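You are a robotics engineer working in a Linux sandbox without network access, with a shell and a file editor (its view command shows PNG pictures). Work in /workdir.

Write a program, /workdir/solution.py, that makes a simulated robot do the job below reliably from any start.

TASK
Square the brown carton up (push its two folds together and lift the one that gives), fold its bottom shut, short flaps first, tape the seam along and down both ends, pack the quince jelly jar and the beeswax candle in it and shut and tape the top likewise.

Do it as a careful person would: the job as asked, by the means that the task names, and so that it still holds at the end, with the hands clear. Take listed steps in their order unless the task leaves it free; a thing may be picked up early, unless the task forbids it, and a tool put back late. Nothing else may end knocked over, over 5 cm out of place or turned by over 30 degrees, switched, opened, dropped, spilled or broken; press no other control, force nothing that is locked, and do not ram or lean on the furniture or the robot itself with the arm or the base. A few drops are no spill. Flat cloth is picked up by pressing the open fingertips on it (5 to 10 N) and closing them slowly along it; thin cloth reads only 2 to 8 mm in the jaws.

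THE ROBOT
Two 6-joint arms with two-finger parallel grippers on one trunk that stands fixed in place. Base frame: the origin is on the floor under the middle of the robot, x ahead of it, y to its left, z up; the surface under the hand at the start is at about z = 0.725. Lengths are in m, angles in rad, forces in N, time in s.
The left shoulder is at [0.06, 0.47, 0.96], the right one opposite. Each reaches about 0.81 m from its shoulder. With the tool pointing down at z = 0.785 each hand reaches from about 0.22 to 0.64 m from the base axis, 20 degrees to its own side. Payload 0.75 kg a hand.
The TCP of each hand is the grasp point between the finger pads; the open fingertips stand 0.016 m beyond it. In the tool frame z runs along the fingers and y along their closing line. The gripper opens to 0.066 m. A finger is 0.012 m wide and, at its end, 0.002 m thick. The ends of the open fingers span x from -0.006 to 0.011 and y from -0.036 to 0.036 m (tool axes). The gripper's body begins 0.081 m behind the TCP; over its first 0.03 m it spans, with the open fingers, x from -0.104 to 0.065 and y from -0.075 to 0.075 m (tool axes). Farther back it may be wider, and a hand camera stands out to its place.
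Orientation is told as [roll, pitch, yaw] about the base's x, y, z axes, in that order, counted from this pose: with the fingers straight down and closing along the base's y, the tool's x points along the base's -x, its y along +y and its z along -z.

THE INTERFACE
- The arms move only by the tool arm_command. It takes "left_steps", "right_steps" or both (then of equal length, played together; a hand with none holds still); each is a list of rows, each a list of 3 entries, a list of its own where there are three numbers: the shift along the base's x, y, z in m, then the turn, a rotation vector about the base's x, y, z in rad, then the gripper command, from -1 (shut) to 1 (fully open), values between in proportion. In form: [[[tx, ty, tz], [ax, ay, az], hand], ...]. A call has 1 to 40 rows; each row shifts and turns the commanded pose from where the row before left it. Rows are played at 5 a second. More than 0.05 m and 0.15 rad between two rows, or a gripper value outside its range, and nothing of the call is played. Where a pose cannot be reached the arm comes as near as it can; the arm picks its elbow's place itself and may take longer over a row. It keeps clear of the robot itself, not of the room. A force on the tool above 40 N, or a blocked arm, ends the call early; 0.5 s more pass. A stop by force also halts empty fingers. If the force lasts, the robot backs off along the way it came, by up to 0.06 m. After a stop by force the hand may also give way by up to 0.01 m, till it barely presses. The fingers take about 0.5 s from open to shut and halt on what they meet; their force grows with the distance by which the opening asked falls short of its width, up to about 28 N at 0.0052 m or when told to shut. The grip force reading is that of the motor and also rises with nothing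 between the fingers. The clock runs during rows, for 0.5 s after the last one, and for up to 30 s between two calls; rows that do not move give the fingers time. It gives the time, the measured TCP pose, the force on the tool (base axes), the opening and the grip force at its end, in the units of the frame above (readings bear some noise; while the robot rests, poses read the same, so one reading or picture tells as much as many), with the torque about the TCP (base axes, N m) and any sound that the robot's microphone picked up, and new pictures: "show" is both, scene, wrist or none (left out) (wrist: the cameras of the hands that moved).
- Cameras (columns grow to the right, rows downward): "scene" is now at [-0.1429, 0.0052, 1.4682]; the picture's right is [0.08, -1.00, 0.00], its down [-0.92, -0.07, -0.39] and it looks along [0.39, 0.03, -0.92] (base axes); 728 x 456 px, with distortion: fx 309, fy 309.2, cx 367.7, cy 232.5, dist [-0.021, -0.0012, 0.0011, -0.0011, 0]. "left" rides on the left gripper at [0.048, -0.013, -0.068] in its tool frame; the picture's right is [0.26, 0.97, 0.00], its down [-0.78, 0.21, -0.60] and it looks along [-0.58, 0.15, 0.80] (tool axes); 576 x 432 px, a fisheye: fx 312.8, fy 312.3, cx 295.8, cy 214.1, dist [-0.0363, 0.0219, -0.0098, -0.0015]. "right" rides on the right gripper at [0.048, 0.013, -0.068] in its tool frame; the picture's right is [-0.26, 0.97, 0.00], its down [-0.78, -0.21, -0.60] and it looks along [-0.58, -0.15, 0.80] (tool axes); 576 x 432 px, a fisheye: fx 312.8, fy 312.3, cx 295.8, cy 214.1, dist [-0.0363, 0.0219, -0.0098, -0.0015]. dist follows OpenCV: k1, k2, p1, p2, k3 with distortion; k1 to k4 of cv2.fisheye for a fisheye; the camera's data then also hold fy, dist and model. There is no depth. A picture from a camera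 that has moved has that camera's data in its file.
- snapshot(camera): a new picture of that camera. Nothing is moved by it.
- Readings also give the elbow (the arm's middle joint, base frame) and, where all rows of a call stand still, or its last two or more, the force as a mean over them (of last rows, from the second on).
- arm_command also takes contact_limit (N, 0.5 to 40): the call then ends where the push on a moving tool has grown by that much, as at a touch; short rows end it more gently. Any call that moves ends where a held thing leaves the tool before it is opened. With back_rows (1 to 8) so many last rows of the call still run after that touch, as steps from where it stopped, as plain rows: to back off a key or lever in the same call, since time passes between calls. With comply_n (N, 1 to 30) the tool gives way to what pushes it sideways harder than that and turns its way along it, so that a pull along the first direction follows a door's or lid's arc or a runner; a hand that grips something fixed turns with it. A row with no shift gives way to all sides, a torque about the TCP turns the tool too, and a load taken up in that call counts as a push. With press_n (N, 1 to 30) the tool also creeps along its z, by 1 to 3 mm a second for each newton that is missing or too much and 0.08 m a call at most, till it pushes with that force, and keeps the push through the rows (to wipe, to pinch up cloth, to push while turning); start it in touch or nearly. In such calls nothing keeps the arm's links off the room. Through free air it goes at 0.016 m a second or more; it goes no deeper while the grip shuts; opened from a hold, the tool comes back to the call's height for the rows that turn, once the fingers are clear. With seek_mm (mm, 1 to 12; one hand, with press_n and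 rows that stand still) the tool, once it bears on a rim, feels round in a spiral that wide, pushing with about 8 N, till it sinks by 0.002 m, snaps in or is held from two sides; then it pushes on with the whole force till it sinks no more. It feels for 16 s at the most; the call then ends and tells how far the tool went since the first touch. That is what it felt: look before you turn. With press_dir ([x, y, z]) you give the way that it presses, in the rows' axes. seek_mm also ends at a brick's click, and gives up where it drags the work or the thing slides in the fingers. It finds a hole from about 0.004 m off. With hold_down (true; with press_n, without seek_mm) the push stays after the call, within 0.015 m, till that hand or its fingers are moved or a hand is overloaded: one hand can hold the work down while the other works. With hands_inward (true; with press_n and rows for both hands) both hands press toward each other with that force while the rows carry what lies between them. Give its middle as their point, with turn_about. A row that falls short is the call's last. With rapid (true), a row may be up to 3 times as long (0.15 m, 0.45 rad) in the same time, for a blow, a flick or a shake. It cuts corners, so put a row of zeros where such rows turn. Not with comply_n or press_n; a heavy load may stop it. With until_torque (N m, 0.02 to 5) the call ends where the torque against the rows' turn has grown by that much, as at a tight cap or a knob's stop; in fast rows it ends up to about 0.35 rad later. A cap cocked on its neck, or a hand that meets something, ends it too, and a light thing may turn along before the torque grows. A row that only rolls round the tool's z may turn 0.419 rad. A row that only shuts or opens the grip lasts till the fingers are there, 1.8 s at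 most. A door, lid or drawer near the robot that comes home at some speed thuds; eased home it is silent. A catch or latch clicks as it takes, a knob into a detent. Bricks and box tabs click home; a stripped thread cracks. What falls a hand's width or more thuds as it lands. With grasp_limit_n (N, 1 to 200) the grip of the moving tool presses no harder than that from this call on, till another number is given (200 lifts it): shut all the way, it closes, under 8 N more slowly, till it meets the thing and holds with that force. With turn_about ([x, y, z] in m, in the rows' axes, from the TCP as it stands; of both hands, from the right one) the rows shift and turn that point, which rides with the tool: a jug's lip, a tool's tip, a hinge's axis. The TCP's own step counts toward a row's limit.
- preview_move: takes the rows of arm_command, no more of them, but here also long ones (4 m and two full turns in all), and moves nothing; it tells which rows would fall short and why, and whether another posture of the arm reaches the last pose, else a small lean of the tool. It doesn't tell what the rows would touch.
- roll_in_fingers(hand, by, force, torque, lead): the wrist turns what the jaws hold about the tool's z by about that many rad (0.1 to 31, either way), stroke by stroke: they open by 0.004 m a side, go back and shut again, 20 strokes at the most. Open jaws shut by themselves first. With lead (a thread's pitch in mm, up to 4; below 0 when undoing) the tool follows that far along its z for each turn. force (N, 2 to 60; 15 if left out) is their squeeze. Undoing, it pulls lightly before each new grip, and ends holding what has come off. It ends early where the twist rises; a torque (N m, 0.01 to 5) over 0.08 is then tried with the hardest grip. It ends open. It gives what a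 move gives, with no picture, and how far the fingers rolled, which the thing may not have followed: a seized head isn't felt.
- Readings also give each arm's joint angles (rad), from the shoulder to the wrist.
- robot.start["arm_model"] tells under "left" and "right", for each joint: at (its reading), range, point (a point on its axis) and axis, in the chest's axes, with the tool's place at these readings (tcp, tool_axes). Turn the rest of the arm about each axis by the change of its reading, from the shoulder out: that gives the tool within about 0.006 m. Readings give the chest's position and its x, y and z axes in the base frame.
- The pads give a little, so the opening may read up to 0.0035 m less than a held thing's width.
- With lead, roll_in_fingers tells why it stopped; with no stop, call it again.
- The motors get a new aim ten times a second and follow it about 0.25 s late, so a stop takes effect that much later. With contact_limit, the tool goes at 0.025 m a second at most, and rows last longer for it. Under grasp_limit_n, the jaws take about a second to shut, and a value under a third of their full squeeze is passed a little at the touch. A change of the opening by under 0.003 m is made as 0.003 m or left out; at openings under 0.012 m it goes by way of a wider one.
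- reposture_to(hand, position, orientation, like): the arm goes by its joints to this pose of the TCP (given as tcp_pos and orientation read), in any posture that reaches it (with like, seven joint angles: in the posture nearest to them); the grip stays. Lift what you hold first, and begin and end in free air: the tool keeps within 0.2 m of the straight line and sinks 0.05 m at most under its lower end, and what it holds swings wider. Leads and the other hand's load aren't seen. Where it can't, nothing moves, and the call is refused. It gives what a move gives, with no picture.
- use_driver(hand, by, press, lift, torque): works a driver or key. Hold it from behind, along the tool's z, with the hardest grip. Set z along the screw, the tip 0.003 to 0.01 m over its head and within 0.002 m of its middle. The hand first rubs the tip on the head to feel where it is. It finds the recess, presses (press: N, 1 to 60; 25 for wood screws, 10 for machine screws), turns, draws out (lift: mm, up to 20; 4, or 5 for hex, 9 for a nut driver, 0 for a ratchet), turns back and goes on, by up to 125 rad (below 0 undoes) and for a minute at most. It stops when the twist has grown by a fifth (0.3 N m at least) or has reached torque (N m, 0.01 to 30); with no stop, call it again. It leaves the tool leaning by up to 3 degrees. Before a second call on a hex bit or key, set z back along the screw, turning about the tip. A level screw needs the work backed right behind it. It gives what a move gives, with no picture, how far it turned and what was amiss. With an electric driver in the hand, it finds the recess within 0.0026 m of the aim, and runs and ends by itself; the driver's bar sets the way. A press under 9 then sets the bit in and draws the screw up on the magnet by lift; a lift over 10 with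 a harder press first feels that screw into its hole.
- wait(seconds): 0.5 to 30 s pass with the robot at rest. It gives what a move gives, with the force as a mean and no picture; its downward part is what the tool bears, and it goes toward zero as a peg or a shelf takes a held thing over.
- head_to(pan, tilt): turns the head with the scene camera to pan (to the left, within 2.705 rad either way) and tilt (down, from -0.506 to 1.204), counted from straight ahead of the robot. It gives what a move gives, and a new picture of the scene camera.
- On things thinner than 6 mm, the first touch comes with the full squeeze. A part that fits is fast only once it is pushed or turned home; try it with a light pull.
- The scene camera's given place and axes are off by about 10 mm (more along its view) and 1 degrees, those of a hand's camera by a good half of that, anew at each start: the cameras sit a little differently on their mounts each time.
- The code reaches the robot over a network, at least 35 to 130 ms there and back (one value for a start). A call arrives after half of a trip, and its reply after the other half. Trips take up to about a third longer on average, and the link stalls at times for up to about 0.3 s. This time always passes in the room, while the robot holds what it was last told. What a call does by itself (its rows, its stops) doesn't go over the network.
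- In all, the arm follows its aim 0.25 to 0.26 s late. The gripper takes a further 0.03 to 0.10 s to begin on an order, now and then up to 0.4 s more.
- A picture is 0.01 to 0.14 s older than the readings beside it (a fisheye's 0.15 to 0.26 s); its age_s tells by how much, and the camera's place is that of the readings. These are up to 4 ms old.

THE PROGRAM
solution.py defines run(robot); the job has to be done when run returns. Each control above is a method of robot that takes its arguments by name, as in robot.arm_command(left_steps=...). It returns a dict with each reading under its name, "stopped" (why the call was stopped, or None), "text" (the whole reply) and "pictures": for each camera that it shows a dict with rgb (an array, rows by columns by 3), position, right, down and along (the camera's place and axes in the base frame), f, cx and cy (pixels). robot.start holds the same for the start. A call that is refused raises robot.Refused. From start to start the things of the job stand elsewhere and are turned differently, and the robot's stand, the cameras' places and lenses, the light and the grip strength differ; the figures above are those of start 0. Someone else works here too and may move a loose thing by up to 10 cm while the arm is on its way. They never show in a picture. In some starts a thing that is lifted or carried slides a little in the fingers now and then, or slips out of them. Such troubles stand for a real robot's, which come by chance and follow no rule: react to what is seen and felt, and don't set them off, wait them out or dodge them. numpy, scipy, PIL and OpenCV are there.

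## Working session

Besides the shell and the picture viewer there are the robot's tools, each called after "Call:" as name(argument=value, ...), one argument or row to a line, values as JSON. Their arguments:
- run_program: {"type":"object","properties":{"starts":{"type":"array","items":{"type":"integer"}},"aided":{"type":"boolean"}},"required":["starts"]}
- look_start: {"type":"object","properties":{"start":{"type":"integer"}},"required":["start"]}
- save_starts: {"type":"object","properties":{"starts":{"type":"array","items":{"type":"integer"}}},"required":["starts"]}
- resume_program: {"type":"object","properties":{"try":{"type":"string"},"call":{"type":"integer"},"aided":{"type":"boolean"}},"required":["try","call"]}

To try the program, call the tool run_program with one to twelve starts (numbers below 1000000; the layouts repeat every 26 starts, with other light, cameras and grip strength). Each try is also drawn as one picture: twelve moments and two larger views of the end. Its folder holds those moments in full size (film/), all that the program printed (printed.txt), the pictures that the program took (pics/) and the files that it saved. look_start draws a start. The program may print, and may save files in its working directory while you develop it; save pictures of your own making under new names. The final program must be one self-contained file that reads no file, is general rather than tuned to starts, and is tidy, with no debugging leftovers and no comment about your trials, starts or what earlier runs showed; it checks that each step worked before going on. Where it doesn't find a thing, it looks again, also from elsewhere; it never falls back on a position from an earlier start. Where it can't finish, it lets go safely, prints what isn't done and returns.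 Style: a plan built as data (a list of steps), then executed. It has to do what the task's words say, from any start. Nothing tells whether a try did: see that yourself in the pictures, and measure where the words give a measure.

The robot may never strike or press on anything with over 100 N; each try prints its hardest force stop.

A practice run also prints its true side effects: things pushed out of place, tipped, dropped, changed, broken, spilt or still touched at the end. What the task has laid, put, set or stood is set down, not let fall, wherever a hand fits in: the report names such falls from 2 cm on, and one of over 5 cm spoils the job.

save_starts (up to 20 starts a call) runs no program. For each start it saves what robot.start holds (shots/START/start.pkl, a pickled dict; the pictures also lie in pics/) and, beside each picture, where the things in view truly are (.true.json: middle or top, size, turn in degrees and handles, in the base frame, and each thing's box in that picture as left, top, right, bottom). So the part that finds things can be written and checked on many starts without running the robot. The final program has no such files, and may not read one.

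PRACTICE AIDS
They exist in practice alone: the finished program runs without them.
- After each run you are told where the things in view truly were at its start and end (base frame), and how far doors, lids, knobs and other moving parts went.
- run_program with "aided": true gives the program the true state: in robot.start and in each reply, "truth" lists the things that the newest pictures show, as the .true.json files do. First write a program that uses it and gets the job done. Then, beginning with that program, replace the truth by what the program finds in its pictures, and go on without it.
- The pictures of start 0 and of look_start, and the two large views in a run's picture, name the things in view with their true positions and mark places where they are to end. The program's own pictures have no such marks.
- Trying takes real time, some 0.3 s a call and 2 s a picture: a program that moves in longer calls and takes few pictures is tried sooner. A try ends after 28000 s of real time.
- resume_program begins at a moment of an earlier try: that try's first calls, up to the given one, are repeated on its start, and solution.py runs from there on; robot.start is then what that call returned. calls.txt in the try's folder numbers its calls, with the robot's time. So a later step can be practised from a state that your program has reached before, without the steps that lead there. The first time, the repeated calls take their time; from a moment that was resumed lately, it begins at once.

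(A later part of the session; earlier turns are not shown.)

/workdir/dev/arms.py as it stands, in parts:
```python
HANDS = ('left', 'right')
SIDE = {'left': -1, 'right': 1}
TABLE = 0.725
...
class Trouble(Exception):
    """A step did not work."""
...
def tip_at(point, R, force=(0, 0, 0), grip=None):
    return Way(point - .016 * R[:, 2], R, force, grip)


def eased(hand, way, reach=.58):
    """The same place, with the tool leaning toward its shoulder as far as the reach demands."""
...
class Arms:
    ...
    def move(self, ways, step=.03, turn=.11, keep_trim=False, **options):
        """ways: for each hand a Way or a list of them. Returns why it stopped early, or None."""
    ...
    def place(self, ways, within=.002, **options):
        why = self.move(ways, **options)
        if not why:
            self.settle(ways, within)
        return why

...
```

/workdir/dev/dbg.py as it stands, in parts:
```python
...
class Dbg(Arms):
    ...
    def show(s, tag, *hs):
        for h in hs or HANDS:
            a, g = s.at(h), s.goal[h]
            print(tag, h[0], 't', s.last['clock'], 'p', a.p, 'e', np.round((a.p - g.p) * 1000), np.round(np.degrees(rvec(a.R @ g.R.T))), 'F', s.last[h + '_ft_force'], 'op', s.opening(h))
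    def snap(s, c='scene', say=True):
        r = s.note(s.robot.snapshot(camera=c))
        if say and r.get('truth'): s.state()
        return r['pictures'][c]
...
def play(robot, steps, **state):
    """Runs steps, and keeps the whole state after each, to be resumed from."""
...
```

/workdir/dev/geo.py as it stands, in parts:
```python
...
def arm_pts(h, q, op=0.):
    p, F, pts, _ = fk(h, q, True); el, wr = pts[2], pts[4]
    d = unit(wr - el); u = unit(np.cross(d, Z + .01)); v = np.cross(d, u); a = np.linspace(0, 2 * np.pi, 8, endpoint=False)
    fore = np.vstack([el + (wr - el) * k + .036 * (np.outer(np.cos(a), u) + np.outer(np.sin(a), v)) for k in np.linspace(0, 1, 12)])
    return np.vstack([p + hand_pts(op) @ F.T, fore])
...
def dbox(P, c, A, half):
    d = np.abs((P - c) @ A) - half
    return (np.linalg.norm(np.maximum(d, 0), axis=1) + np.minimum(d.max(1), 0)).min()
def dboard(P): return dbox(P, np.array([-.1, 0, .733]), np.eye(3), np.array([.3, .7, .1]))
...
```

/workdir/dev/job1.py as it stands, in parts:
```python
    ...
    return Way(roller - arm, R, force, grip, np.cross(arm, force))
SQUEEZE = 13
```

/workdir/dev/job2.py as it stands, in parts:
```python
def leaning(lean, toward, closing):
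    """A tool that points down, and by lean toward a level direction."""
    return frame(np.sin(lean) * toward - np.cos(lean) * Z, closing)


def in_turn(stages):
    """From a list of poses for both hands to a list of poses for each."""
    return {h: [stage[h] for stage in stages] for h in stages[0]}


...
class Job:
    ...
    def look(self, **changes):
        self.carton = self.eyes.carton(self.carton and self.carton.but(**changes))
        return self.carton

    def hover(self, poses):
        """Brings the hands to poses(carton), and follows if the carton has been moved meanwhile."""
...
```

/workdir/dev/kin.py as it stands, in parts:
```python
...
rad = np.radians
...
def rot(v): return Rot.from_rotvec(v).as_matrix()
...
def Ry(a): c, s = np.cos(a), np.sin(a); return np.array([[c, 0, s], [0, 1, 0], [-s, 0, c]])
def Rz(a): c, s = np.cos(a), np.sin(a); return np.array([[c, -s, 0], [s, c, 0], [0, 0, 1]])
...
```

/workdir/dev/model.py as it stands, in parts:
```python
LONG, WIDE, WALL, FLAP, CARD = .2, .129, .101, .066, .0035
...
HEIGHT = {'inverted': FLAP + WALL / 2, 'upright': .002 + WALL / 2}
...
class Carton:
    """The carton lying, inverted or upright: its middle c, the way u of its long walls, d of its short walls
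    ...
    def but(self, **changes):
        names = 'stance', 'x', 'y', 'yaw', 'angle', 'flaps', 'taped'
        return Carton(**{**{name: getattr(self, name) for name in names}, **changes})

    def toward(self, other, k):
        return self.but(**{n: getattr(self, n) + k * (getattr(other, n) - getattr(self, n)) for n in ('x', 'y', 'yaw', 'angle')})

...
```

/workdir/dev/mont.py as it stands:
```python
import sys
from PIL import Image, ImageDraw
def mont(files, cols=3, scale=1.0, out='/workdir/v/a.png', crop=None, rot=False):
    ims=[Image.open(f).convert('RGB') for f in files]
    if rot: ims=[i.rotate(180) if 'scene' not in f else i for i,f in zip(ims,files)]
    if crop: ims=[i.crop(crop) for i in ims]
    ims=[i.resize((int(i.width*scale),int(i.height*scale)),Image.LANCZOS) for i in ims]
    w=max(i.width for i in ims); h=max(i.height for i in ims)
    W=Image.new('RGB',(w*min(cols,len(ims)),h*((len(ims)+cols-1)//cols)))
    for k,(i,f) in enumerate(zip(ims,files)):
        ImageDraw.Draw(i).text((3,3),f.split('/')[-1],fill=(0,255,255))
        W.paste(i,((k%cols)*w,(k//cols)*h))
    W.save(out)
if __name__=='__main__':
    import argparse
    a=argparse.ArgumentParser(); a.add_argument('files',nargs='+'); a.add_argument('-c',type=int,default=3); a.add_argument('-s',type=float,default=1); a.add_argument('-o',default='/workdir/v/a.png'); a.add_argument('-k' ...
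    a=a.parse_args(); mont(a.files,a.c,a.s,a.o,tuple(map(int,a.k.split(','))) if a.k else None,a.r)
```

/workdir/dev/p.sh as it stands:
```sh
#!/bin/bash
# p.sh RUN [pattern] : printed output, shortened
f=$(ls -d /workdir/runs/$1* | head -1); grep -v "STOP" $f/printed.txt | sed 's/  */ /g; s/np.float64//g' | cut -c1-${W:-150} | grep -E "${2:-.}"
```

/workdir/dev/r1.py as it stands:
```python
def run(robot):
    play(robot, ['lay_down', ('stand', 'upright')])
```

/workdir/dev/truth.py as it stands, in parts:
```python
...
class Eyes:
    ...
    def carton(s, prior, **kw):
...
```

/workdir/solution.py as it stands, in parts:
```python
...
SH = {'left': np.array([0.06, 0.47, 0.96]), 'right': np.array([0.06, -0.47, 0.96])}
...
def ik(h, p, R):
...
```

Call:
resume_program(
  try="064_start0",
  call=253,
  aided=true,
)

```text
start 0: the program crashed; ended at 413 s after 17 calls; force stops 0; side effects: gift carton left is still touched; picture: runs/066_start0/film.png
truly, at the start (base frame, m): brown carton middle [0.354, 0.005, 0.727], turned -75.0 degrees; quince jelly jar middle [0.427, 0.326, 0.763], turned -84.0 degrees; brown carton inside top [0.311, -0.007, 0.793], turned -75.0 degrees; beeswax candle middle [0.337, 0.317, 0.76], turned 6.0 degrees; brown carton left bottom flap middle [0.268, 0.018, 0.733], turned to 0.0 degrees (shut 90.0, open 0.0); brown carton front bottom flap middle [0.273, -0.017, 0.727], turned to 0.0 degrees (shut 90.0, open 0.0); brown carton left wall middle [0.345, 0.039, 0.733], turned to 2.0 degrees (shut 90.0, open 0.0); brown carton back bottom flap middle [0.306, -0.142, 0.735], turned to 0.0 degrees (shut 90.0, open 0.0); brown carton left top flap middle [0.423, 0.059, 0.733], turned to 0.0 degrees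 (shut 90.0, open 0.0); brown carton back wall middle [0.387, -0.121, 0.735], turned to 178.0 degrees (shut 90.0, open 0.0); brown carton front top flap middle [0.435, 0.026, 0.727], turned to 0.0 degrees (shut 90.0, open 0.0); gift tray middle [0.382, 0.321, 0.732], turned -84.0 degrees; brown carton back top flap middle [0.468, -0.1, 0.735], turned to 0.0 degrees (shut 90.0, open 0.0); green tape gun middle [0.383, -0.346, 0.754], turned 7.0 degrees
truly, at the end (base frame, m): brown carton middle [0.36, -0.04, 0.841], turned -52.0 degrees; quince jelly jar middle [0.427, 0.326, 0.763], turned -84.0 degrees; brown carton inside top [0.413, 0.001, 0.886], turned -52.0 degrees; beeswax candle middle [0.337, 0.317, 0.76], turned 6.0 degrees; brown carton left bottom flap middle [0.371, 0.053, 0.88], turned to 104.7 degrees (shut 90.0, open 0.0); brown carton left wall middle [0.352, 0.079, 0.841], turned to 87.2 degrees (shut 90.0, open 0.0); brown carton front bottom flap middle [0.386, -0.019, 0.892], turned to 90.8 degrees (shut 90.0, open 0.0); brown carton right bottom flap middle [0.458, -0.055, 0.881], turned to 103.1 degrees (shut 90.0, open 0.0); brown carton back bottom flap middle [0.443, 0.017, 0.892], turned to 89.9 degrees (shut 90.0, open 0.0); brown carton right wall middle [0.477, -0.082, 0.841], turned to 87.2 degrees (shut 90.0, open 0.0); brown carton back wall middle [0.469, 0.037, 0.841], turned to 92.8 degrees (shut 90.0, open 0.0); brown carton left top flap middle [0.352, 0.079, 0.762], turned to -0.0 degrees (shut 90.0, open 0.0); brown carton front top flap middle [0.36, -0.039, 0.758], turned to 1.1 degrees (shut 90.0, open 0.0); brown carton right top flap middle [0.477, -0.082, 0.762], turned to 0.0 degrees (shut 90.0, open 0.0); brown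 carton back top flap middle [0.469, 0.037, 0.758], turned to -0.0 degrees (shut 90.0, open 0.0); gift tray middle [0.382, 0.321, 0.732], turned -84.0 degrees
truly, parts that move: brown carton left bottom flap turns from 90 (shut) to 0 (open) degrees: 0 at the start, 0 to 105.2 on the way, 104.7 at the end; brown carton front bottom flap turns from 90 (shut) to 0 (open) degrees: 0 at the start, 0 to 90.8 on the way, 90.8 at the end; brown carton left wall turns from 90 (shut) to 0 (open) degrees: 2 at the start, 2 to 87.2 on the way, 87.2 at the end; brown carton back bottom flap turns from 90 (shut) to 0 (open) degrees: 0 at the start, 0 to 89.9 on the way, 89.9 at the end; brown carton left top flap turns from 90 (shut) to 0 (open) degrees: 0 at the start, 0 to 0 on the way, -0 at the end; brown carton back wall turns from 90 (shut) to 0 (open) degrees: 178 at the start, 92.8 to 178 on the way, 92.8 at the end; brown carton front top flap turns from 90 (shut) to 0 (open) degrees: 0 at the start, 0 to 1.3 on the way, 1.1 at the end; brown carton back top flap turns from 90 (shut) to 0 (open) degrees: 0 at the start, 0 to 0 on the way, -0 at the end
l t 402.2 p [0.303 0.01  0.89 ] e [0. 1. 0.] [ 2.  0. -1.] F [-10.8, 7.4, -2.7] op 0.0
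carry r t 402.2 p [ 0.492 -0.124  0.89 ] e [ 4. -0.  1.] [-0.  0. -0.] F [9.9, -8.7, -1.7] op 0.0
   TRUE wall 87 b[? 103 91 90] t[0 0 1 0] ton [0.367, -0.1, 0.841] y-33.0 t90
carry l t 404.9 p [0.292 0.064 0.904] e [ 3. -8. 14.] [-1. -1. -1.] F [1.8, -2.4, -1.7] op 0.0
carry r t 404.9 p [ 0.362 -0.102  0.897] e [-31.  29.   8.] [0. 0. 4.] F [3.1, 2.7, -0.2] op 0.0
   TRUE wall 87 b[105 103 91 90] t[0 0 1 0] ton [0.359, -0.039, 0.841] y-52.0 t90
carry l t 408.1 p [0.281 0.1   0.905] e [-11. -14.  15.] [-1. -0. -2.] F [1.7, -2.7, -0.9] op 0.0
carry r t 408.1 p [ 0.279 -0.099  0.906] e [-12.  15.  16.] [-0. -2.  2.] F [2.3, 2.2, -1.4] op 0.0
   TRUE wall 87 b[105 103 91 90] t[0 0 1 0] ton [0.359, -0.039, 0.841] y-52.0 t90
tipped l t 411.8 p [0.356 0.091 0.905] e [-19. -23.  11.] [-1.  0. -3.] F [-2.8, 2.4, 0.0] op 0.0
tipped r t 411.8 p [ 0.354 -0.089  0.905] e [-21.  25.  11.] [-0. -1.  3.] F [-1.6, -1.7, 0.3] op 0.0
   TRUE wall 87 b[105 103 91 90] t[0 0 1 0] ton [0.36, -0.039, 0.841] y-52.0 t90
==== STEP stand upright t 412.9
Traceback (most recent call last):
  File "solution.py", line 926, in run
    try: _run(L)
         ~~~~^^^
  File "solution.py", line 910, in run
    play(robot, ['lay_down', ('stand', 'upright')])
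    ~~~~^^^^^^^^^^^^^^^^^^^^^^^^^^^^^^^^^^^^^^^^^^^
  File "solution.py", line 307, in play
    getattr(j, name)(*args)
    ~~~~~~~~~~~~~~~~^^^^^^^
  File "solution.py", line 639, in stand
    self.nudge(tube.but(x=max(.445, tube.x + .02), yaw=-np.pi / 2))
    ~~~~~~~~~~^^^^^^^^^^^^^^^^^^^^^^^^^^^^^^^^^^^^^^^^^^^^^^^^^^^^^
  File "solution.py", line 626, in nudge
    tube = self.hover(lambda tube: {h: behind(tube, h, .015, .06) for h in HANDS})
  File "solution.py", line 519, in hover
    self.arms.travel(poses(before))
    ~~~~~~~~~~~~~~~~^^^^^^^^^^^^^^^
  File "solution.py", line 206, in travel
    ends = {h: nearest_joints(h, w, np.array([0, 0, 0, 0, 9, 0])) for h, w in ways.items()}
               ~~~~~~~~~~~~~~^^^^^^^^^^^^^^^^^^^^^^^^^^^^^^^^^^^^
  File "solution.py", line 95, in nearest_joints
    raise Trouble(f'the {hand} hand cannot reach {np.round(way.p, 3)}')
<run_path>.Trouble: the right hand cannot reach [ 0.515 -0.041  1.044]
```

```bash
cd /workdir/dev; ./p.sh 066 | head -9; python3 mont.py $(ls ../runs/066_start0/pics/*.png | head -4 | tail -3) -c 2 -s 3 -k 280,120,490,280
```

```text
==== STEP lay_down t 388.5
 TRUE wall 87 b[? 103 91 90] t[0 0 1 0] ton [0.365, -0.094, 0.841] y-36.0 t90
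 carton inverted [ 0.406 -0.042 0.841] yaw -35.6 angle 87.2 [105. 103. 91. 90.]
clamped l t 401.2 p [0.303 0.011 0.879] e [0. 1. 4.] [ 2. 0. -0.] F [-12.5, 11.4, 0.3] op 0.0
clamped r t 401.2 p [ 0.49 -0.126 0.877] e [ 3. -2. 2.] [-0. 0. -1.] F [9.3, -8.4, -1.1] op 0.0
 TRUE wall 87 b[? 103 91 90] t[0 0 1 0] ton [0.366, -0.099, 0.842] y-34.0 t90
carry l t 402.2 p [0.303 0.01 0.89 ] e [0. 1. 0.] [ 2. 0. -1.] F [-10.8, 7.4, -2.7] op 0.0
carry r t 402.2 p [ 0.492 -0.124 0.89 ] e [ 4. -0. 1.] [-0. 0. -0.] F [9.9, -8.7, -1.7] op 0.0
 TRUE wall 87 b[? 103 91 90] t[0 0 1 0] ton [0.367, -0.1, 0.841] y-33.0 t90
```

View /workdir/v/a.png

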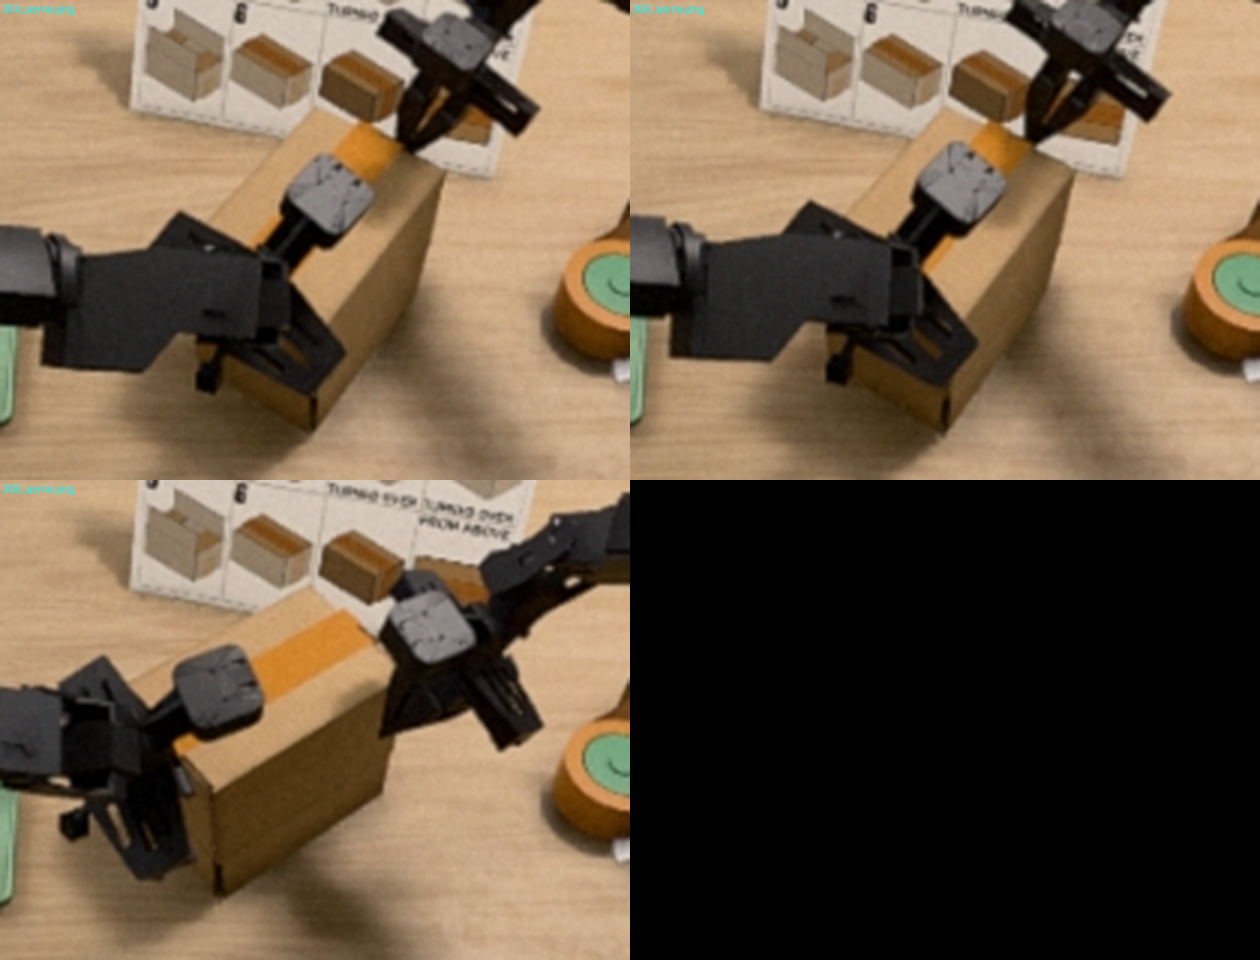

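```bash
cd /workdir/dev; sed -i 's/SQUEEZE = 13/SQUEEZE = 8/' job1.py; cat > job5.py <<'E'

    def lay_down(self):
        """Takes the inverted carton between the pads of the outer fingers, at the near top corners of its end walls,
        sets it straight and tips it over its far edge, so that it lies with its open end toward the robot."""
        arms, straight = self.arms, self.carton.but(x=.32, y=0., yaw=-np.pi / 2)
        from_edge = np.array([-WIDE + .022, 0, FLAP + WALL - .018])

        def between(box, tipped=0., gap=0., force=0., up=0., pitch=-15):
            middle = box.top - (FLAP + WALL - up) * Z + Rz(box.yaw + np.pi / 2) @ (WIDE / 2 * X + Ry(rad(tipped)) @ from_edge)
            ways = {}
            for h in HANDS:
                out = SIDE[h] * box.u
                R = rot(-rad(pitch) * box.u) @ leaning(rad(28), -out, -box.u)
                ways[h] = tip_at(middle + (LONG / 2 + .002 + gap) * out + .033 * SIDE[h] * R[:, 1], R, -force * out, 1)
            return ways
        box = self.hover(lambda box: between(box, gap=.02, up=.04))
        arms.place(between(box, gap=.015), .003)
        arms.move(in_turn([between(box), between(box, force=SQUEEZE)]), step=.005)
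        arms.show('clamped'); arms.snap()  #D
        for ks in ([0], [.15, .3, .5], [.7, .85, 1]):
            arms.move(in_turn([between(box.toward(straight, k), force=SQUEEZE, up=.018) for k in ks]), step=.01, turn=.06)
            arms.show('carry'); arms.snap()  #D
        for angles in ([10, 20, 30], [40, 50, 60], [70, 80, 90]):
            arms.move(in_turn([between(straight, a, force=SQUEEZE, up=-.003, pitch=min(.6 * a, 28) - 15) for a in angles]), step=.008, turn=.06)
            arms.show('tipped'); arms.snap()  #D
            if not self.eyes.mock and arms.now['brown carton']['tilt'] in range(80, 100): raise Trouble('no tip')  #D
        arms.move(in_turn([between(straight, 90, gap, up=up, pitch=pitch) for gap, up, pitch in ((0, 0, 13), (.02, 0, 13), (.025, .06, 0))]), step=.01)
        self.carton = Carton('lying', straight.x + WIDE / 2 + FLAP + WALL / 2, 0., straight.yaw, taped=True)
        self.look()
E
./mk.sh ord.py model.py truth.py job1.py job2.py job3.py job4.py job5.py r1.py; NEAR=.03 python3 mock.py ../runs/064_start0 -1 | cut -c1-170 | grep -E '##|!!|Err|Trou|clamped'
```

```text
clamped l t 397.4 p [ 0.329 -0.033  0.904] e [18.  3.  2.] [-0. -1.  1.] F [2.6, -0.7, -0.2] op 0.066
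clamped r t 397.4 p [ 0.419 -0.106  0.908] e [-23.  23.   6.] [1. 1. 3.] F [-1.8, -0.7, -1.1] op 0.066
   ## near lay_down:903 {'left-limit': 0.009, 'right-limit': 0.009, 'hands': 0.026}
   ## near lay_down:906 {'left-limit': 0.011, 'right-limit': 0.011}
```

```bash
cd /workdir/dev; sed -i 's/leaning(rad(28), -out, -box.u)/leaning(rad(28), -out, box.u)/; s/+ .033 \* SIDE\[h\] \* R\[:, 1\]/- .033 * SIDE[h] * R[:, 1]/' job5.py; sed -i "s/print(tag, h\[0\], 't', s.last\['clock'\], 'p', a.p,/print(tag, h[0], 't', s.last['clock'], *([np.degrees(joints(s.last, h)).round()] if s.last.get('mock') else []), 'p', a.p,/" dbg.py; ./mk.sh ord.py model.py truth.py job1.py job2.py job3.py job4.py job5.py r1.py; NEAR=.03 python3 mock.py ../runs/064_start0 -1 | cut -c1-110 | grep -E '##|!!|Err|Trou|clamped|carry|tipped'
```

```text
clamped l t 399.2 [ 71.  37.  71. -33.  61. -43.] p [ 0.329 -0.033  0.904] e [18.  3.  2.] [-0. -1.  1.] F [2.
clamped r t 399.2 [ 33.  33.  77.  34.  73. 141.] p [ 0.419 -0.106  0.908] e [-23.  23.   6.] [1. 1. 3.] F [-1
carry l t 400.1 [ 71.  34.  69. -32.  63. -45.] p [ 0.33  -0.033  0.935] e [18.  3. 15.] [-2. -1.  1.] F [2.6,
carry r t 400.1 [ 33.  32.  74.  33.  75. 143.] p [ 0.422 -0.106  0.931] e [-20.  24.  10.] [ 1. -0.  3.] F [-
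   ## near lay_down:900 {'right-limit': 0.024}
carry l t 402.6 [ 70.  15. 102. -27.  37. -69.] p [0.283 0.024 0.931] e [ 1. -4. 10.] [-2. -0. -1.] F [2.6, -0
carry r t 402.6 [ 43.  12. 106.  35.  45. 168.] p [ 0.337 -0.101  0.927] e [-18.  15.   6.] [ 1. -0.  2.] F [-Traceback (most recent call last):
  File "/workdir/dev/mock.py", line 75, in <module>
    runpy.run_path('/workdir/solution.py')['run'](Mock(sys.argv[1], int(sys.argv[2]) if len(sys.argv) > 2 else None))
    ~~~~~~~~~~~~~~~~~~~~~~~~~~~~~~~~~~~~~~~~~~~~~^^^^^^^^^^^^^^^^^^^^^^^^^^^^^^^^^^^^^^^^^^^^^^^^^^^^^^^^^^^^^^^^^^^^
  File "/workdir/solution.py", line 926, in run
    try: _run(L)
         ~~~~^^^
  File "/workdir/solution.py", line 910, in run
    play(robot, ['lay_down', ('stand', 'upright')])
    ~~~~^^^^^^^^^^^^^^^^^^^^^^^^^^^^^^^^^^^^^^^^^^^
  File "/workdir/solution.py", line 307, in play
    getattr(j, name)(*args)
    ~~~~~~~~~~~~~~~~^^^^^^^
  File "/workdir/solution.py", line 900, in lay_down
    arms.move(in_turn([between(box.toward(straight, k), force=SQUEEZE, up=.018) for k in ks]), step=.01, turn=.06)
    ~~~~~~~~~^^^^^^^^^^^^^^^^^^^^^^^^^^^^^^^^^^^^^^^^^^^^^^^^^^^^^^^^^^^^^^^^^^^^^^^^^^^^^^^^^^^^^^^^^^^^^^^^^^^^^
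  File "/workdir/solution.py", line 174, in move
    rows = {h + '_steps': [self.row(h, way) for way in fine[h][i:i + 40]] for h in ways}
                           ~~~~~~~~^^^^^^^^
  File "/workdir/solution.py", line 140, in row
    raise Trouble(f'the {h} wrist would have to flip at {np.round(way.p, 3)}')
<run_path>.Trouble: the right wrist would have to flip at [ 0.338 -0.11   0.921]
```

```bash
cd /workdir/dev; sed -i 's/leaning(rad(28), -out, box.u)/leaning(rad(28), -out, -box.u)/; s/- .033 \* SIDE\[h\] \* R\[:, 1\]/+ .033 * SIDE[h] * R[:, 1]/' job5.py; ./mk.sh ord.py model.py truth.py job1.py job2.py job3.py job4.py job5.py r1.py; NEAR=.03 python3 mock.py ../runs/064_start0 -1 | cut -c1-110 | grep -E '##|!!|Err|Trou|clamped|carry|tipped'
```

```text
clamped l t 397.4 [ 71.  37.  71. -33.  61. 137.] p [ 0.329 -0.033  0.904] e [18.  3.  2.] [-0. -1.  1.] F [2.
clamped r t 397.4 [ 33.  33.  77.  34.  73. -39.] p [ 0.419 -0.106  0.908] e [-23.  23.   6.] [1. 1. 3.] F [-1
carry l t 398.3 [ 71.  34.  69. -32.  63. 135.] p [ 0.33  -0.033  0.935] e [18.  3. 15.] [-2. -1.  1.] F [2.6,
carry r t 398.3 [ 33.  32.  74.  33.  75. -37.] p [ 0.422 -0.106  0.931] e [-20.  24.  10.] [ 1. -0.  3.] F [-
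carry l t 400.8 [ 70.  15. 102. -27.  37. 111.] p [0.283 0.024 0.931] e [ 1. -4. 10.] [-2. -0. -1.] F [2.6, -0
carry r t 400.8 [ 43.  12. 106.  35.  45. -12.] p [ 0.337 -0.101  0.927] e [-18.  15.   6.] [ 1. -0.  2.] F [-
carry l t 403.3 [ 62.   4. 117.   4.  25.  54.] p [0.262 0.072 0.93 ] e [-8. -9. 10.] [-2. -1. -1.] F [2.6, -0
carry r t 403.3 [ 62.   4. 117.   3.  25.  55.] p [ 0.262 -0.072  0.93 ] e [-8.  8.  9.] [ 1. -1.  1.] F [-1.8
tipped l t 406.6 [45. 20. 92. 29. 54. 30.] p [0.356 0.065 0.936] e [-12. -16.   2.] [-1.  0. -2.] F [2.6, -0.7
tipped r t 406.6 [45. 20. 92. 28. 53. 30.] p [ 0.357 -0.065  0.936] e [-11.  15.   2.] [1. 0. 2.] F [-1.8, -0.
tipped l t 409.9 [36. 41. 59. 32. 75. 30.] p [0.45  0.058 0.919] e [-17. -22.   1.] [-1.  0. -2.] F [2.6, -0.7
tipped r t 409.9 [36. 41. 59. 32. 75. 30.] p [ 0.451 -0.059  0.918] e [-16.  22.   0.] [1. 0. 2.] F [-1.8, -0.
   ## near lay_down:903 {'left-limit': 0.009, 'right-limit': 0.009, 'hands': 0.026}
tipped l t 412.8 [33. 68. 21. 31. 88. 33.] p [0.519 0.051 0.858] e [-21. -29.   0.] [-1.  0. -3.] F [2.6, -0.7
tipped r t 412.8 [33. 68. 21. 31. 88. 33.] p [ 0.52  -0.052  0.858] e [-20.  28.  -0.] [0. 0. 3.] F [-1.8, -0.
   ## near lay_down:906 {'left-limit': 0.011, 'right-limit': 0.011}
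```

```bash
cd /workdir/dev; python3 - <<'E'
s=open('job5.py').read()
s=s.replace("pitch=min(.6 * a, 28) - 15","pitch=np.interp(a, (0, 45, 90), (-15, 10, 0))").replace("x=.32, y=0.","x=.315, y=0.")
s=s.replace("[between(straight, 90, gap, up=up, pitch=pitch) for gap, up, pitch in ((0, 0, 13), (.02, 0, 13), (.025, .06, 0))]","[between(straight, 90, gap, up=up, pitch=0) for gap, up in ((0, 0), (.02, 0), (.03, .06))]")
open('job5.py','w').write(s)
E
./mk.sh ord.py model.py truth.py job1.py job2.py job3.py job4.py job5.py r1.py; NEAR=.03 python3 mock.py ../runs/064_start0 -1 | cut -c1-110 | grep -E '##|!!|Err|Trou|tipped'
```

```text
tipped l t 406.6 [46. 19. 94. 28. 52. 30.] p [0.351 0.065 0.936] e [-11. -15.   2.] [-1.  0. -2.] F [2.6, -0.7
tipped r t 406.6 [46. 19. 94. 28. 52. 30.] p [ 0.352 -0.066  0.936] e [-10.  15.   2.] [1. 0. 2.] F [-1.8, -0.
tipped l t 409.9 [38. 36. 68. 30. 67. 27.] p [0.443 0.059 0.919] e [-16. -22.   1.] [-1.  0. -3.] F [2.6, -0.7
tipped r t 409.9 [38. 36. 68. 29. 66. 27.] p [ 0.443 -0.059  0.919] e [-15.  21.   1.] [ 1. -0.  3.] F [-1.8, 
   ## near lay_down:903 {'hands': 0.027}
tipped l t 412.8 [35. 49. 55. 27. 62. 22.] p [0.51  0.052 0.86 ] e [-18. -29.   1.] [-1. -0. -3.] F [2.6, -0.7
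tipped r t 412.8 [35. 49. 55. 27. 62. 22.] p [ 0.511 -0.052  0.86 ] e [-17.  28.   1.] [ 1. -0.  3.] F [-1.8, 
```

Call:
resume_program(
  try="064_start0",
  call=253,
  aided=true,
)

```text
start 0: the program ran to its end; ended at 454 s after 44 calls; force stops 0; side effects: none; picture: runs/067_start0/film.png
truly, at the start (base frame, m): brown carton middle [0.354, 0.005, 0.727], turned -75.0 degrees; quince jelly jar middle [0.427, 0.326, 0.763], turned -84.0 degrees; brown carton inside top [0.311, -0.007, 0.793], turned -75.0 degrees; beeswax candle middle [0.337, 0.317, 0.76], turned 6.0 degrees; brown carton left bottom flap middle [0.268, 0.018, 0.733], turned to 0.0 degrees (shut 90.0, open 0.0); brown carton front bottom flap middle [0.273, -0.017, 0.727], turned to 0.0 degrees (shut 90.0, open 0.0); brown carton left wall middle [0.345, 0.039, 0.733], turned to 2.0 degrees (shut 90.0, open 0.0); brown carton back bottom flap middle [0.306, -0.142, 0.735], turned to 0.0 degrees (shut 90.0, open 0.0); brown carton left top flap middle [0.423, 0.059, 0.733], turned to 0.0 degrees (shut 90.0, open 0.0); brown carton back wall middle [0.387, -0.121, 0.735], turned to 178.0 degrees (shut 90.0, open 0.0); brown carton front top flap middle [0.435, 0.026, 0.727], turned to 0.0 degrees (shut 90.0, open 0.0); gift tray middle [0.382, 0.321, 0.732], turned -84.0 degrees; brown carton back top flap middle [0.468, -0.1, 0.735], turned to 0.0 degrees (shut 90.0, open 0.0); green tape gun middle [0.383, -0.346, 0.754], turned 7.0 degrees
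truly, at the end (base frame, m): brown carton middle [0.393, 0.008, 0.777], turned -92.0 degrees; quince jelly jar middle [0.427, 0.326, 0.763], turned -84.0 degrees; brown carton inside top [0.327, 0.01, 0.733], turned -92.0 degrees; beeswax candle middle [0.337, 0.317, 0.76], turned 6.0 degrees; brown carton right top flap middle [0.324, -0.094, 0.858], turned to 1.4 degrees (shut 90.0, open 0.0); brown carton left top flap middle [0.33, 0.109, 0.858], turned to -0.5 degrees (shut 90.0, open 0.0); brown carton front top flap middle [0.393, 0.008, 0.861], turned to 1.3 degrees (shut 90.0, open 0.0); brown carton back top flap middle [0.261, 0.007, 0.862], turned to 1.3 degrees (shut 90.0, open 0.0); brown carton right wall middle [0.323, -0.094, 0.778], turned to 87.2 degrees (shut 90.0, open 0.0); brown carton left wall middle [0.33, 0.109, 0.778], turned to 87.2 degrees (shut 90.0, open 0.0); brown carton back wall middle [0.26, 0.007, 0.778], turned to 92.8 degrees (shut 90.0, open 0.0); brown carton left bottom flap middle [0.33, 0.077, 0.738], turned to 102.0 degrees (shut 90.0, open 0.0); brown carton right bottom flap middle [0.323, -0.062, 0.737], turned to 100.8 degrees (shut 90.0, open 0.0); brown carton front bottom flap middle [0.36, 0.009, 0.727], turned to 90.7 degrees (shut 90.0, open 0.0); brown carton back bottom flap middle [0.293, 0.006, 0.727], turned to 89.8 degrees (shut 90.0, open 0.0); gift tray middle [0.382, 0.321, 0.732], turned -84.0 degrees
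truly, parts that move: brown carton left bottom flap turns from 90 (shut) to 0 (open) degrees: 0 at the start, 0 to 105.2 on the way, 102 at the end; brown carton front bottom flap turns from 90 (shut) to 0 (open) degrees: 0 at the start, 0 to 90.8 on the way, 90.7 at the end; brown carton left wall turns from 90 (shut) to 0 (open) degrees: 2 at the start, 2 to 87.3 on the way, 87.2 at the end; brown carton back bottom flap turns from 90 (shut) to 0 (open) degrees: 0 at the start, 0 to 89.9 on the way, 89.8 at the end; brown carton left top flap turns from 90 (shut) to 0 (open) degrees: 0 at the start, -0.9 to 1.5 on the way, -0.5 at the end; brown carton back wall turns from 90 (shut) to 0 (open) degrees: 178 at the start, 92.7 to 178 on the way, 92.8 at the end; brown carton front top flap turns from 90 (shut) to 0 (open) degrees: 0 at the start, 0 to 1.3 on the way, 1.3 at the end; brown carton back top flap turns from 90 (shut) to 0 (open) degrees: 0 at the start, 0 to 8.7 on the way, 1.3 at the end
] F [1.7, 7.5, -0.3] op 0.0659
carry r t 404.9 p [ 0.268 -0.083  0.922] e [ 4. -3.  2.] [-2. -0. -1.] F [1.0, -8.3, -0.9] op 0.0659
   TRUE wall 87 b[105 103 91 90] t[0 0 1 0] ton [0.249, 0.001, 0.864] y-89.0 t93
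tipped l t 408.5 p [0.362 0.081 0.943] e [-1.  1.  8.] [ 1.  1. -1.] F [-2.0, 9.9, -0.3] op 0.0659
tipped r t 408.5 p [ 0.36  -0.081  0.933] e [-3. -0. -1.] [-2. -0.  1.] F [-2.7, -10.0, -0.5] op 0.0659
   TRUE wall 87 b[? 103 91 90] t[0 0 1 1] ton [0.324, 0.002, 0.882] y-88.0 t111
tipped l t 411.9 p [0.464 0.084 0.933] e [ 6.  3. 14.] [0. 1. 0.] F [-1.3, 11.6, 6.2] op 0.0659
tipped r t 411.9 p [ 0.462 -0.08   0.931] e [ 4.  0. 13.] [-0. -0. -2.] F [-1.0, -9.9, 8.8] op 0.0659
   TRUE wall 87 b[? 103 91 ?] t[-0 0 1 9] ton [0.415, 0.003, 0.896] y-88.0 t137
tipped l t 415.1 p [0.51  0.053 0.869] e [-19. -27.  10.] [-0.  2. -3.] F [-3.6, 2.1, 0.2] op 0.0659
tipped r t 415.1 p [ 0.508 -0.052  0.863] e [-20.  29.   5.] [-0. -0.  3.] F [-2.9, -2.6, 2.6] op 0.0655
   TRUE wall 87 b[? 102 91 ?] t[-1 1 1 1] ton [0.437, 0.026, 0.862] y-76.0 t178
   TRUE wall 87 b[? 102 91 ?] t[-1 1 1 1] ton [0.462, -0.01, 0.86] y-83.0 t180
   carton lying [ 0.462 -0.013  0.794] yaw -82.5 angle 92.8 [-1.  1.  1.  1.]
==== STEP stand upright t 419.0
   TRUE wall 87 b[? 102 91 ?] t[-1 1 1 1] ton [0.462, -0.01, 0.86] y-83.0 t180
   carton lying [ 0.462 -0.013  0.794] yaw -82.5 angle 92.8 [-1.  1.  1.  1.]
pinch l t 434.4 p [0.358 0.077 0.777] e [ 5.  3. -0.] [-1. -0.  2.] F [-1.0, 3.5, 2.2] op 0.0026
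pinch r t 434.4 p [ 0.386 -0.132  0.777] e [ 6. -4. -0.] [-0.  0. -1.] F [-0.7, -5.4, 3.8] op 0.003
   TRUE wall 87 b[? 102 91 ?] t[2 3 1 1] ton [0.466, -0.01, 0.861] y-83.0 t180
turned l t 444.5 p [0.318 0.102 0.97 ] e [ 2.  0. -2.] [1. 0. 1.] F [7.4, -4.6, -0.5] op 0.0026
turned r t 444.5 p [ 0.313 -0.1    0.97 ] e [-3.  2. -2.] [0. 0. 1.] F [-2.1, 2.5, -0.5] op 0.0026
   TRUE wall 87 b[? 101 91 ?] t[-1 4 1 1] ton [0.397, 0.009, 0.869] y-91.0 t89
   STOP stopped in row 21 (right hand): the force on the tool changed by as much as was asked; the commanded pose now 
down l t 449.8 p [0.316 0.103 0.88 ] e [0. 0. 0.] [0. 0. 0.] F [-1.2, 1.1, -1.5] op 0.0026
down r t 449.8 p [ 0.308 -0.099  0.884] e [0. 0. 0.] [0. 0. 0.] F [-2.2, -0.5, -0.5] op 0.0026
   TRUE wall 87 b[102 101 91 ?] t[-0 2 1 1] ton [0.394, 0.008, 0.781] y-92.0 t90
   TRUE wall 87 b[102 101 91 ?] t[-0 1 1 1] ton [0.393, 0.008, 0.777] y-92.0 t90
   carton upright [0.327 0.007 0.777] yaw -91.7 angle 92.8 [-0.  1.  1.  1.]
```

```bash
cd /workdir/dev; cat > job5.py <<'E'

    def clasp(self, spot, pitch, place, tipped):
        """Takes the inverted carton by its end walls between the pads of the outer fingers, and sets it down
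        at place, tipped away from the robot. spot: how far toward the far wall and the top from its middle."""
        arms = self.arms

        def between(box, k, lift=0., force=0., gap=0., back=0.):
            now, angle = box.toward(place, k), k * rad(tipped)
            A = Rz(now.yaw + np.pi / 2) @ Ry(angle)
            middle = np.array([now.x, now.y, TABLE + HEIGHT['inverted'] * np.cos(angle) + (WIDE + CARD) / 2 * np.sin(angle) + lift])
            ways = {}
            for h in HANDS:
                out, R = -SIDE[h] * Y, Ry(rad(pitch)) @ leaning(rad(26), SIDE[h] * Y, Y)
                point = [spot[0], 0, spot[1]] + (LONG / 2 + .002 + gap) * out + .033 * SIDE[h] * R[:, 1] + back * Ry(rad(pitch)) @ Z
                ways[h] = tip_at(middle + A @ point, A @ R, -force * A @ out, 1)
            return ways
        box = self.hover(lambda box: between(box, 0, gap=.02, back=.04))
        arms.place(between(box, 0, gap=.015), .003)
        arms.move(in_turn([between(box, 0), between(box, 0, 0, SQUEEZE), between(box, 0, .012, SQUEEZE)]), step=.005)
        arms.show('clamped'); arms.snap()  #D
        arms.move(in_turn([between(box, k, .018, SQUEEZE) for k in np.linspace(.05, .5, 6)]), step=.01, turn=.06)
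        arms.show('half'); arms.snap()  #D
        arms.move(in_turn([between(box, k, .018, SQUEEZE) for k in np.linspace(.58, 1, 6)]), step=.01, turn=.06)
        arms.show('carried'); arms.snap()  #D
        arms.move(in_turn([between(box, 1, -.006, SQUEEZE), between(box, 1, -.002)]), step=.006)
        arms.show('down'); arms.snap()  #D
        arms.move(in_turn([between(box, 1, gap=.015), {h: eased(h, way) for h, way in between(box, 1, gap=.025, back=.05).items()}]), step=.012)
        self.carton = place

    def straighten(self):
        self.clasp((0, WALL / 2 - .016), -15, self.carton.but(x=.43, y=0., yaw=-np.pi / 2), 0)
        self.look()

    def lay_down(self):
        """Tips the inverted carton, so that it lies with its open end toward the robot."""
        self.clasp((-WIDE / 2 + .015, .005), -70, Carton('lying', .455, 0., -np.pi / 2, taped=True), 90)
        self.look()
E
cat > r1.py <<'E'
def run(robot):
    play(robot, ['straighten', 'lay_down', ('stand', 'upright')])
E
./mk.sh ord.py model.py truth.py job1.py job2.py job3.py job4.py job5.py r1.py; NEAR=.03 python3 mock.py ../runs/064_start0 -1 | cut -c1-110 | grep -vE 'TRUE'
```

```text
==== STEP straighten t 388.5
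clamped l t 397.6 [ 67.  31.  76. -31.  60. 132.] p [ 0.352 -0.     0.931] e [15.  2. 15.] [-2. -1.  1.] F [2.
clamped r t 397.6 [ 36.  40.  60.  31.  78. -32.] p [ 0.442 -0.067  0.927] e [-24.  27.  11.] [ 1. -0.  3.] F 
half l t 400.3 [ 58.  20.  93. -17.  38.  92.] p [0.372 0.039 0.932] e [-3. -7. 11.] [-2. -1. -1.] F [2.6, -0.
half r t 400.3 [39. 27. 82. 30. 55. -8.] p [ 0.424 -0.071  0.929] e [-23.  24.   7.] [ 1. -0.  3.] F [-1.8, -0
carried l t 403.2 [46. 22. 92. 15. 38. 31.] p [0.409 0.06  0.924] e [-14. -19.   2.] [-1.  0. -2.] F [2.6, -0.
carried r t 403.2 [46. 20. 93. 14. 38. 32.] p [ 0.408 -0.062  0.931] e [-15.  17.   9.] [ 1. -1.  2.] F [-1.8,
down l t 405.3 [44. 22. 94. 16. 36. 30.] p [0.425 0.077 0.913] e [ 2. -2. 11.] [-1. -1.  0.] F [2.6, -0.7, -0.
down r t 405.3 [44. 22. 94. 15. 36. 30.] p [ 0.425 -0.078  0.913] e [ 2.  2. 11.] [ 1. -1. -0.] F [-1.8, -0.7,
==== STEP lay_down t 407.2
   ## near hover:519 {'left-q5': 0.002, 'right-q5': 0.002, 'hands': 0.001, 'left-board': 0.005, 'right-board':
   ## near clasp:897 {'left-board': 0.023, 'right-board': 0.022}
   ## near clasp:898 {'left-board': 0.03, 'right-board': 0.028}
clamped l t 414.6 [ 70.  26. 126.  50. -53. -13.] p [0.339 0.066 0.878] e [-14. -13.  10.] [-0. -1. -3.] F [2.
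clamped r t 414.6 [ 70.  27. 125.  50. -53. -13.] p [ 0.34  -0.066  0.877] e [-13.  14.   9.] [ 0. -1.  3.] F Traceback (most recent call last):
  File "/workdir/dev/mock.py", line 75, in <module>
    runpy.run_path('/workdir/solution.py')['run'](Mock(sys.argv[1], int(sys.argv[2]) if len(sys.argv) > 2 else None))
    ~~~~~~~~~~~~~~~~~~~~~~~~~~~~~~~~~~~~~~~~~~~~~^^^^^^^^^^^^^^^^^^^^^^^^^^^^^^^^^^^^^^^^^^^^^^^^^^^^^^^^^^^^^^^^^^^^
  File "/workdir/solution.py", line 934, in run
    try: _run(L)
         ~~~~^^^
  File "/workdir/solution.py", line 918, in run
    play(robot, ['straighten', 'lay_down', ('stand', 'upright')])
    ~~~~^^^^^^^^^^^^^^^^^^^^^^^^^^^^^^^^^^^^^^^^^^^^^^^^^^^^^^^^^
  File "/workdir/solution.py", line 307, in play
    getattr(j, name)(*args)
    ~~~~~~~~~~~~~~~~^^^^^^^
  File "/workdir/solution.py", line 915, in lay_down
    self.clasp((-WIDE / 2 + .015, .005), -70, Carton('lying', .455, 0., -np.pi / 2, taped=True), 90)
    ~~~~~~~~~~^^^^^^^^^^^^^^^^^^^^^^^^^^^^^^^^^^^^^^^^^^^^^^^^^^^^^^^^^^^^^^^^^^^^^^^^^^^^^^^^^^^^^^
  File "/workdir/solution.py", line 900, in clasp
    arms.move(in_turn([between(box, k, .018, SQUEEZE) for k in np.linspace(.05, .5, 6)]), step=.01, turn=.06)
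    ~~~~~~~~~^^^^^^^^^^^^^^^^^^^^^^^^^^^^^^^^^^^^^^^^^^^^^^^^^^^^^^^^^^^^^^^^^^^^^^^^^^^^^^^^^^^^^^^^^^^^^^^^
  File "/workdir/solution.py", line 174, in move
    rows = {h + '_steps': [self.row(h, way) for way in fine[h][i:i + 40]] for h in ways}
                           ~~~~~~~~^^^^^^^^
  File "/workdir/solution.py", line 140, in row
    raise Trouble(f'the {h} wrist would have to flip at {np.round(way.p, 3)}')
<run_path>.Trouble: the left wrist would have to flip at [0.399 0.079 0.937]
```

```bash
cd /workdir/dev; cat > t12.py <<'E'
import runpy, os, sys, itertools
G = runpy.run_path('/workdir/solution.py'); globals().update(G)
from geo import *
def way(h, x, angle, lean, pitch, sgn, spot, lift=.018, gap=0, back=0):
    A = Ry(angle); middle = np.array([x, 0, TABLE + HEIGHT['inverted'] * np.cos(angle) + (WIDE + CARD) / 2 * np.sin(angle) + lift])
    out, R = -SIDE[h] * Y, Ry(rad(pitch)) @ leaning(rad(lean), SIDE[h] * Y, sgn * Y)
    point = [spot[0], 0, spot[1]] + (LONG / 2 + .002 + gap) * out + .033 * sgn * SIDE[h] * R[:, 1] + back * Ry(rad(pitch)) @ Z
    return tip_at(middle + A @ point, A @ R)
h = 'left'
for spot in ((-.05, .005), (-.05, .035)):
 for lean in (15, 20, 26, 35, 45, 55):
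  for pitch in (-60, -70):
   for sgn in (1,):
    for x0 in (.44,):
        Q = []; r = []
        for k in np.linspace(0, 1, 19):
            w = way(h, x0 + k * (.45 - x0), k * np.pi / 2, lean, pitch, sgn, spot, 0 if k in (0, 1) else .018); qs = ik(h, w.p, w.R)
            if not qs: break
            Q.append(qs[0]); P = arm_pts(h, qs[0], .066); r.append((np.linalg.norm(w.p - .2 * w.R[:, 2] - SH[h]), dboard(P), P[:, 2].min() - TABLE, dbox(P, np.array([.39, .31, .76]), np.eye(3), np.array([.08, .05, .04]))))
        Q = np.degrees(np.unwrap(np.array(Q), axis=0)); r = np.array(r)
        print(spot, lean, pitch, sgn, x0, len(Q), 'q4', Q[[0, -1], 3].round(), 'q6', Q[[0, -1], 5].round(), 'q5min %.0f' % Q[:, 4].min(), 'rate %.1f' % (np.abs(np.diff(Q, axis=0)).max() / 5), 'reach %.3f' % r[:, 0].max(), r[:, 1:].min(0))
E
python3 t12.py
```

```text
(-0.05, 0.005) 15 -60 1 0.44 18 q4 [-104.   27.] q6 [147.  43.] q5min 31 rate 3.0 reach 0.601 [0.055 0.107 0.114]
(-0.05, 0.005) 15 -70 1 0.44 19 q4 [-112.   24.] q6 [155.  38.] q5min 32 rate 2.8 reach 0.588 [0.042 0.089 0.106]
(-0.05, 0.005) 20 -60 1 0.44 19 q4 [-114.   34.] q6 [156.  42.] q5min 24 rate 3.8 reach 0.602 [0.054 0.106 0.106]
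(-0.05, 0.005) 20 -70 1 0.44 19 q4 [-121.   28.] q6 [162.  35.] q5min 25 rate 3.6 reach 0.576 [0.042 0.088 0.098]
(-0.05, 0.005) 26 -60 1 0.44 19 q4 [-128.   37.] q6 [167.  36.] q5min 16 rate 5.6 reach 0.587 [0.053 0.105 0.098]
(-0.05, 0.005) 26 -70 1 0.44 19 q4 [-132.   33.] q6 [170.  30.] q5min 16 rate 5.4 reach 0.561 [0.042 0.087 0.087]
(-0.05, 0.005) 35 -60 1 0.44 19 q4 [-151.   45.] q6 [-176. -331.] q5min 4 rate 24.4 reach 0.565 [0.054 0.101 0.083]
(-0.05, 0.005) 35 -70 1 0.44 19 q4 [-150.   42.] q6 [-179. -338.] q5min 3 rate 19.2 reach 0.540 [0.042 0.085 0.073]
(-0.05, 0.005) 45 -60 1 0.44 19 q4 [-174. -305.] q6 [-160.   20.] q5min 13 rate 6.7 reach 0.540 [0.057 0.097 0.068]
(-0.05, 0.005) 45 -70 1 0.44 19 q4 [-170. -306.] q6 [-169.   12.] q5min 13 rate 6.7 reach 0.516 [0.042 0.082 0.06 ]
(-0.05, 0.005) 55 -60 1 0.44 19 q4 [165.  66.] q6 [-149.   10.] q5min 29 rate 3.2 reach 0.515 [0.063 0.091 0.055]
(-0.05, 0.005) 55 -70 1 0.44 19 q4 [171.  67.] q6 [-161.   -0.] q5min 28 rate 3.1 reach 0.494 [0.042 0.078 0.05 ]
(-0.05, 0.035) 15 -60 1 0.44 16 q4 [-99.  21.] q6 [141.  40.] q5min 33 rate 3.0 reach 0.596 [0.071 0.137 0.133]
(-0.05, 0.035) 15 -70 1 0.44 18 q4 [-109.   21.] q6 [150.  40.] q5min 34 rate 2.8 reach 0.600 [0.059 0.119 0.123]
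(-0.05, 0.035) 20 -60 1 0.44 17 q4 [-109.   28.] q6 [149.  40.] q5min 27 rate 3.6 reach 0.600 [0.07  0.136 0.126]
(-0.05, 0.035) 20 -70 1 0.44 19 q4 [-118.   28.] q6 [157.  38.] q5min 27 rate 3.4 reach 0.601 [0.058 0.114 0.117]
(-0.05, 0.035) 26 -60 1 0.44 18 q4 [-123.   35.] q6 [160.  39.] q5min 18 rate 5.4 reach 0.600 [0.07  0.135 0.118]
(-0.05, 0.035) 26 -70 1 0.44 19 q4 [-129.   32.] q6 [165.  33.] q5min 18 rate 5.1 reach 0.587 [0.057 0.113 0.108]
(-0.05, 0.035) 35 -60 1 0.44 19 q4 [-147.   44.] q6 [179.  34.] q5min 5 rate 16.4 reach 0.591 [0.07  0.112 0.107]
(-0.05, 0.035) 35 -70 1 0.44 19 q4 [-148.   41.] q6 [178.  25.] q5min 6 rate 17.1 reach 0.566 [0.057 0.113 0.096]
(-0.05, 0.035) 45 -60 1 0.44 19 q4 [-174. -307.] q6 [-161.   24.] q5min 11 rate 7.3 reach 0.567 [0.072 0.112 0.093]
(-0.05, 0.035) 45 -70 1 0.44 19 q4 [-170. -308.] q6 [-170.   15.] q5min 11 rate 7.6 reach 0.543 [0.061 0.112 0.084]
(-0.05, 0.035) 55 -60 1 0.44 19 q4 [164.  64.] q6 [-148.   14.] q5min 27 rate 3.4 reach 0.543 [0.075 0.105 0.08 ]
(-0.05, 0.035) 55 -70 1 0.44 19 q4 [170.  64.] q6 [-160.    4.] q5min 27 rate 3.4 reach 0.521 [0.067 0.108 0.074]
```

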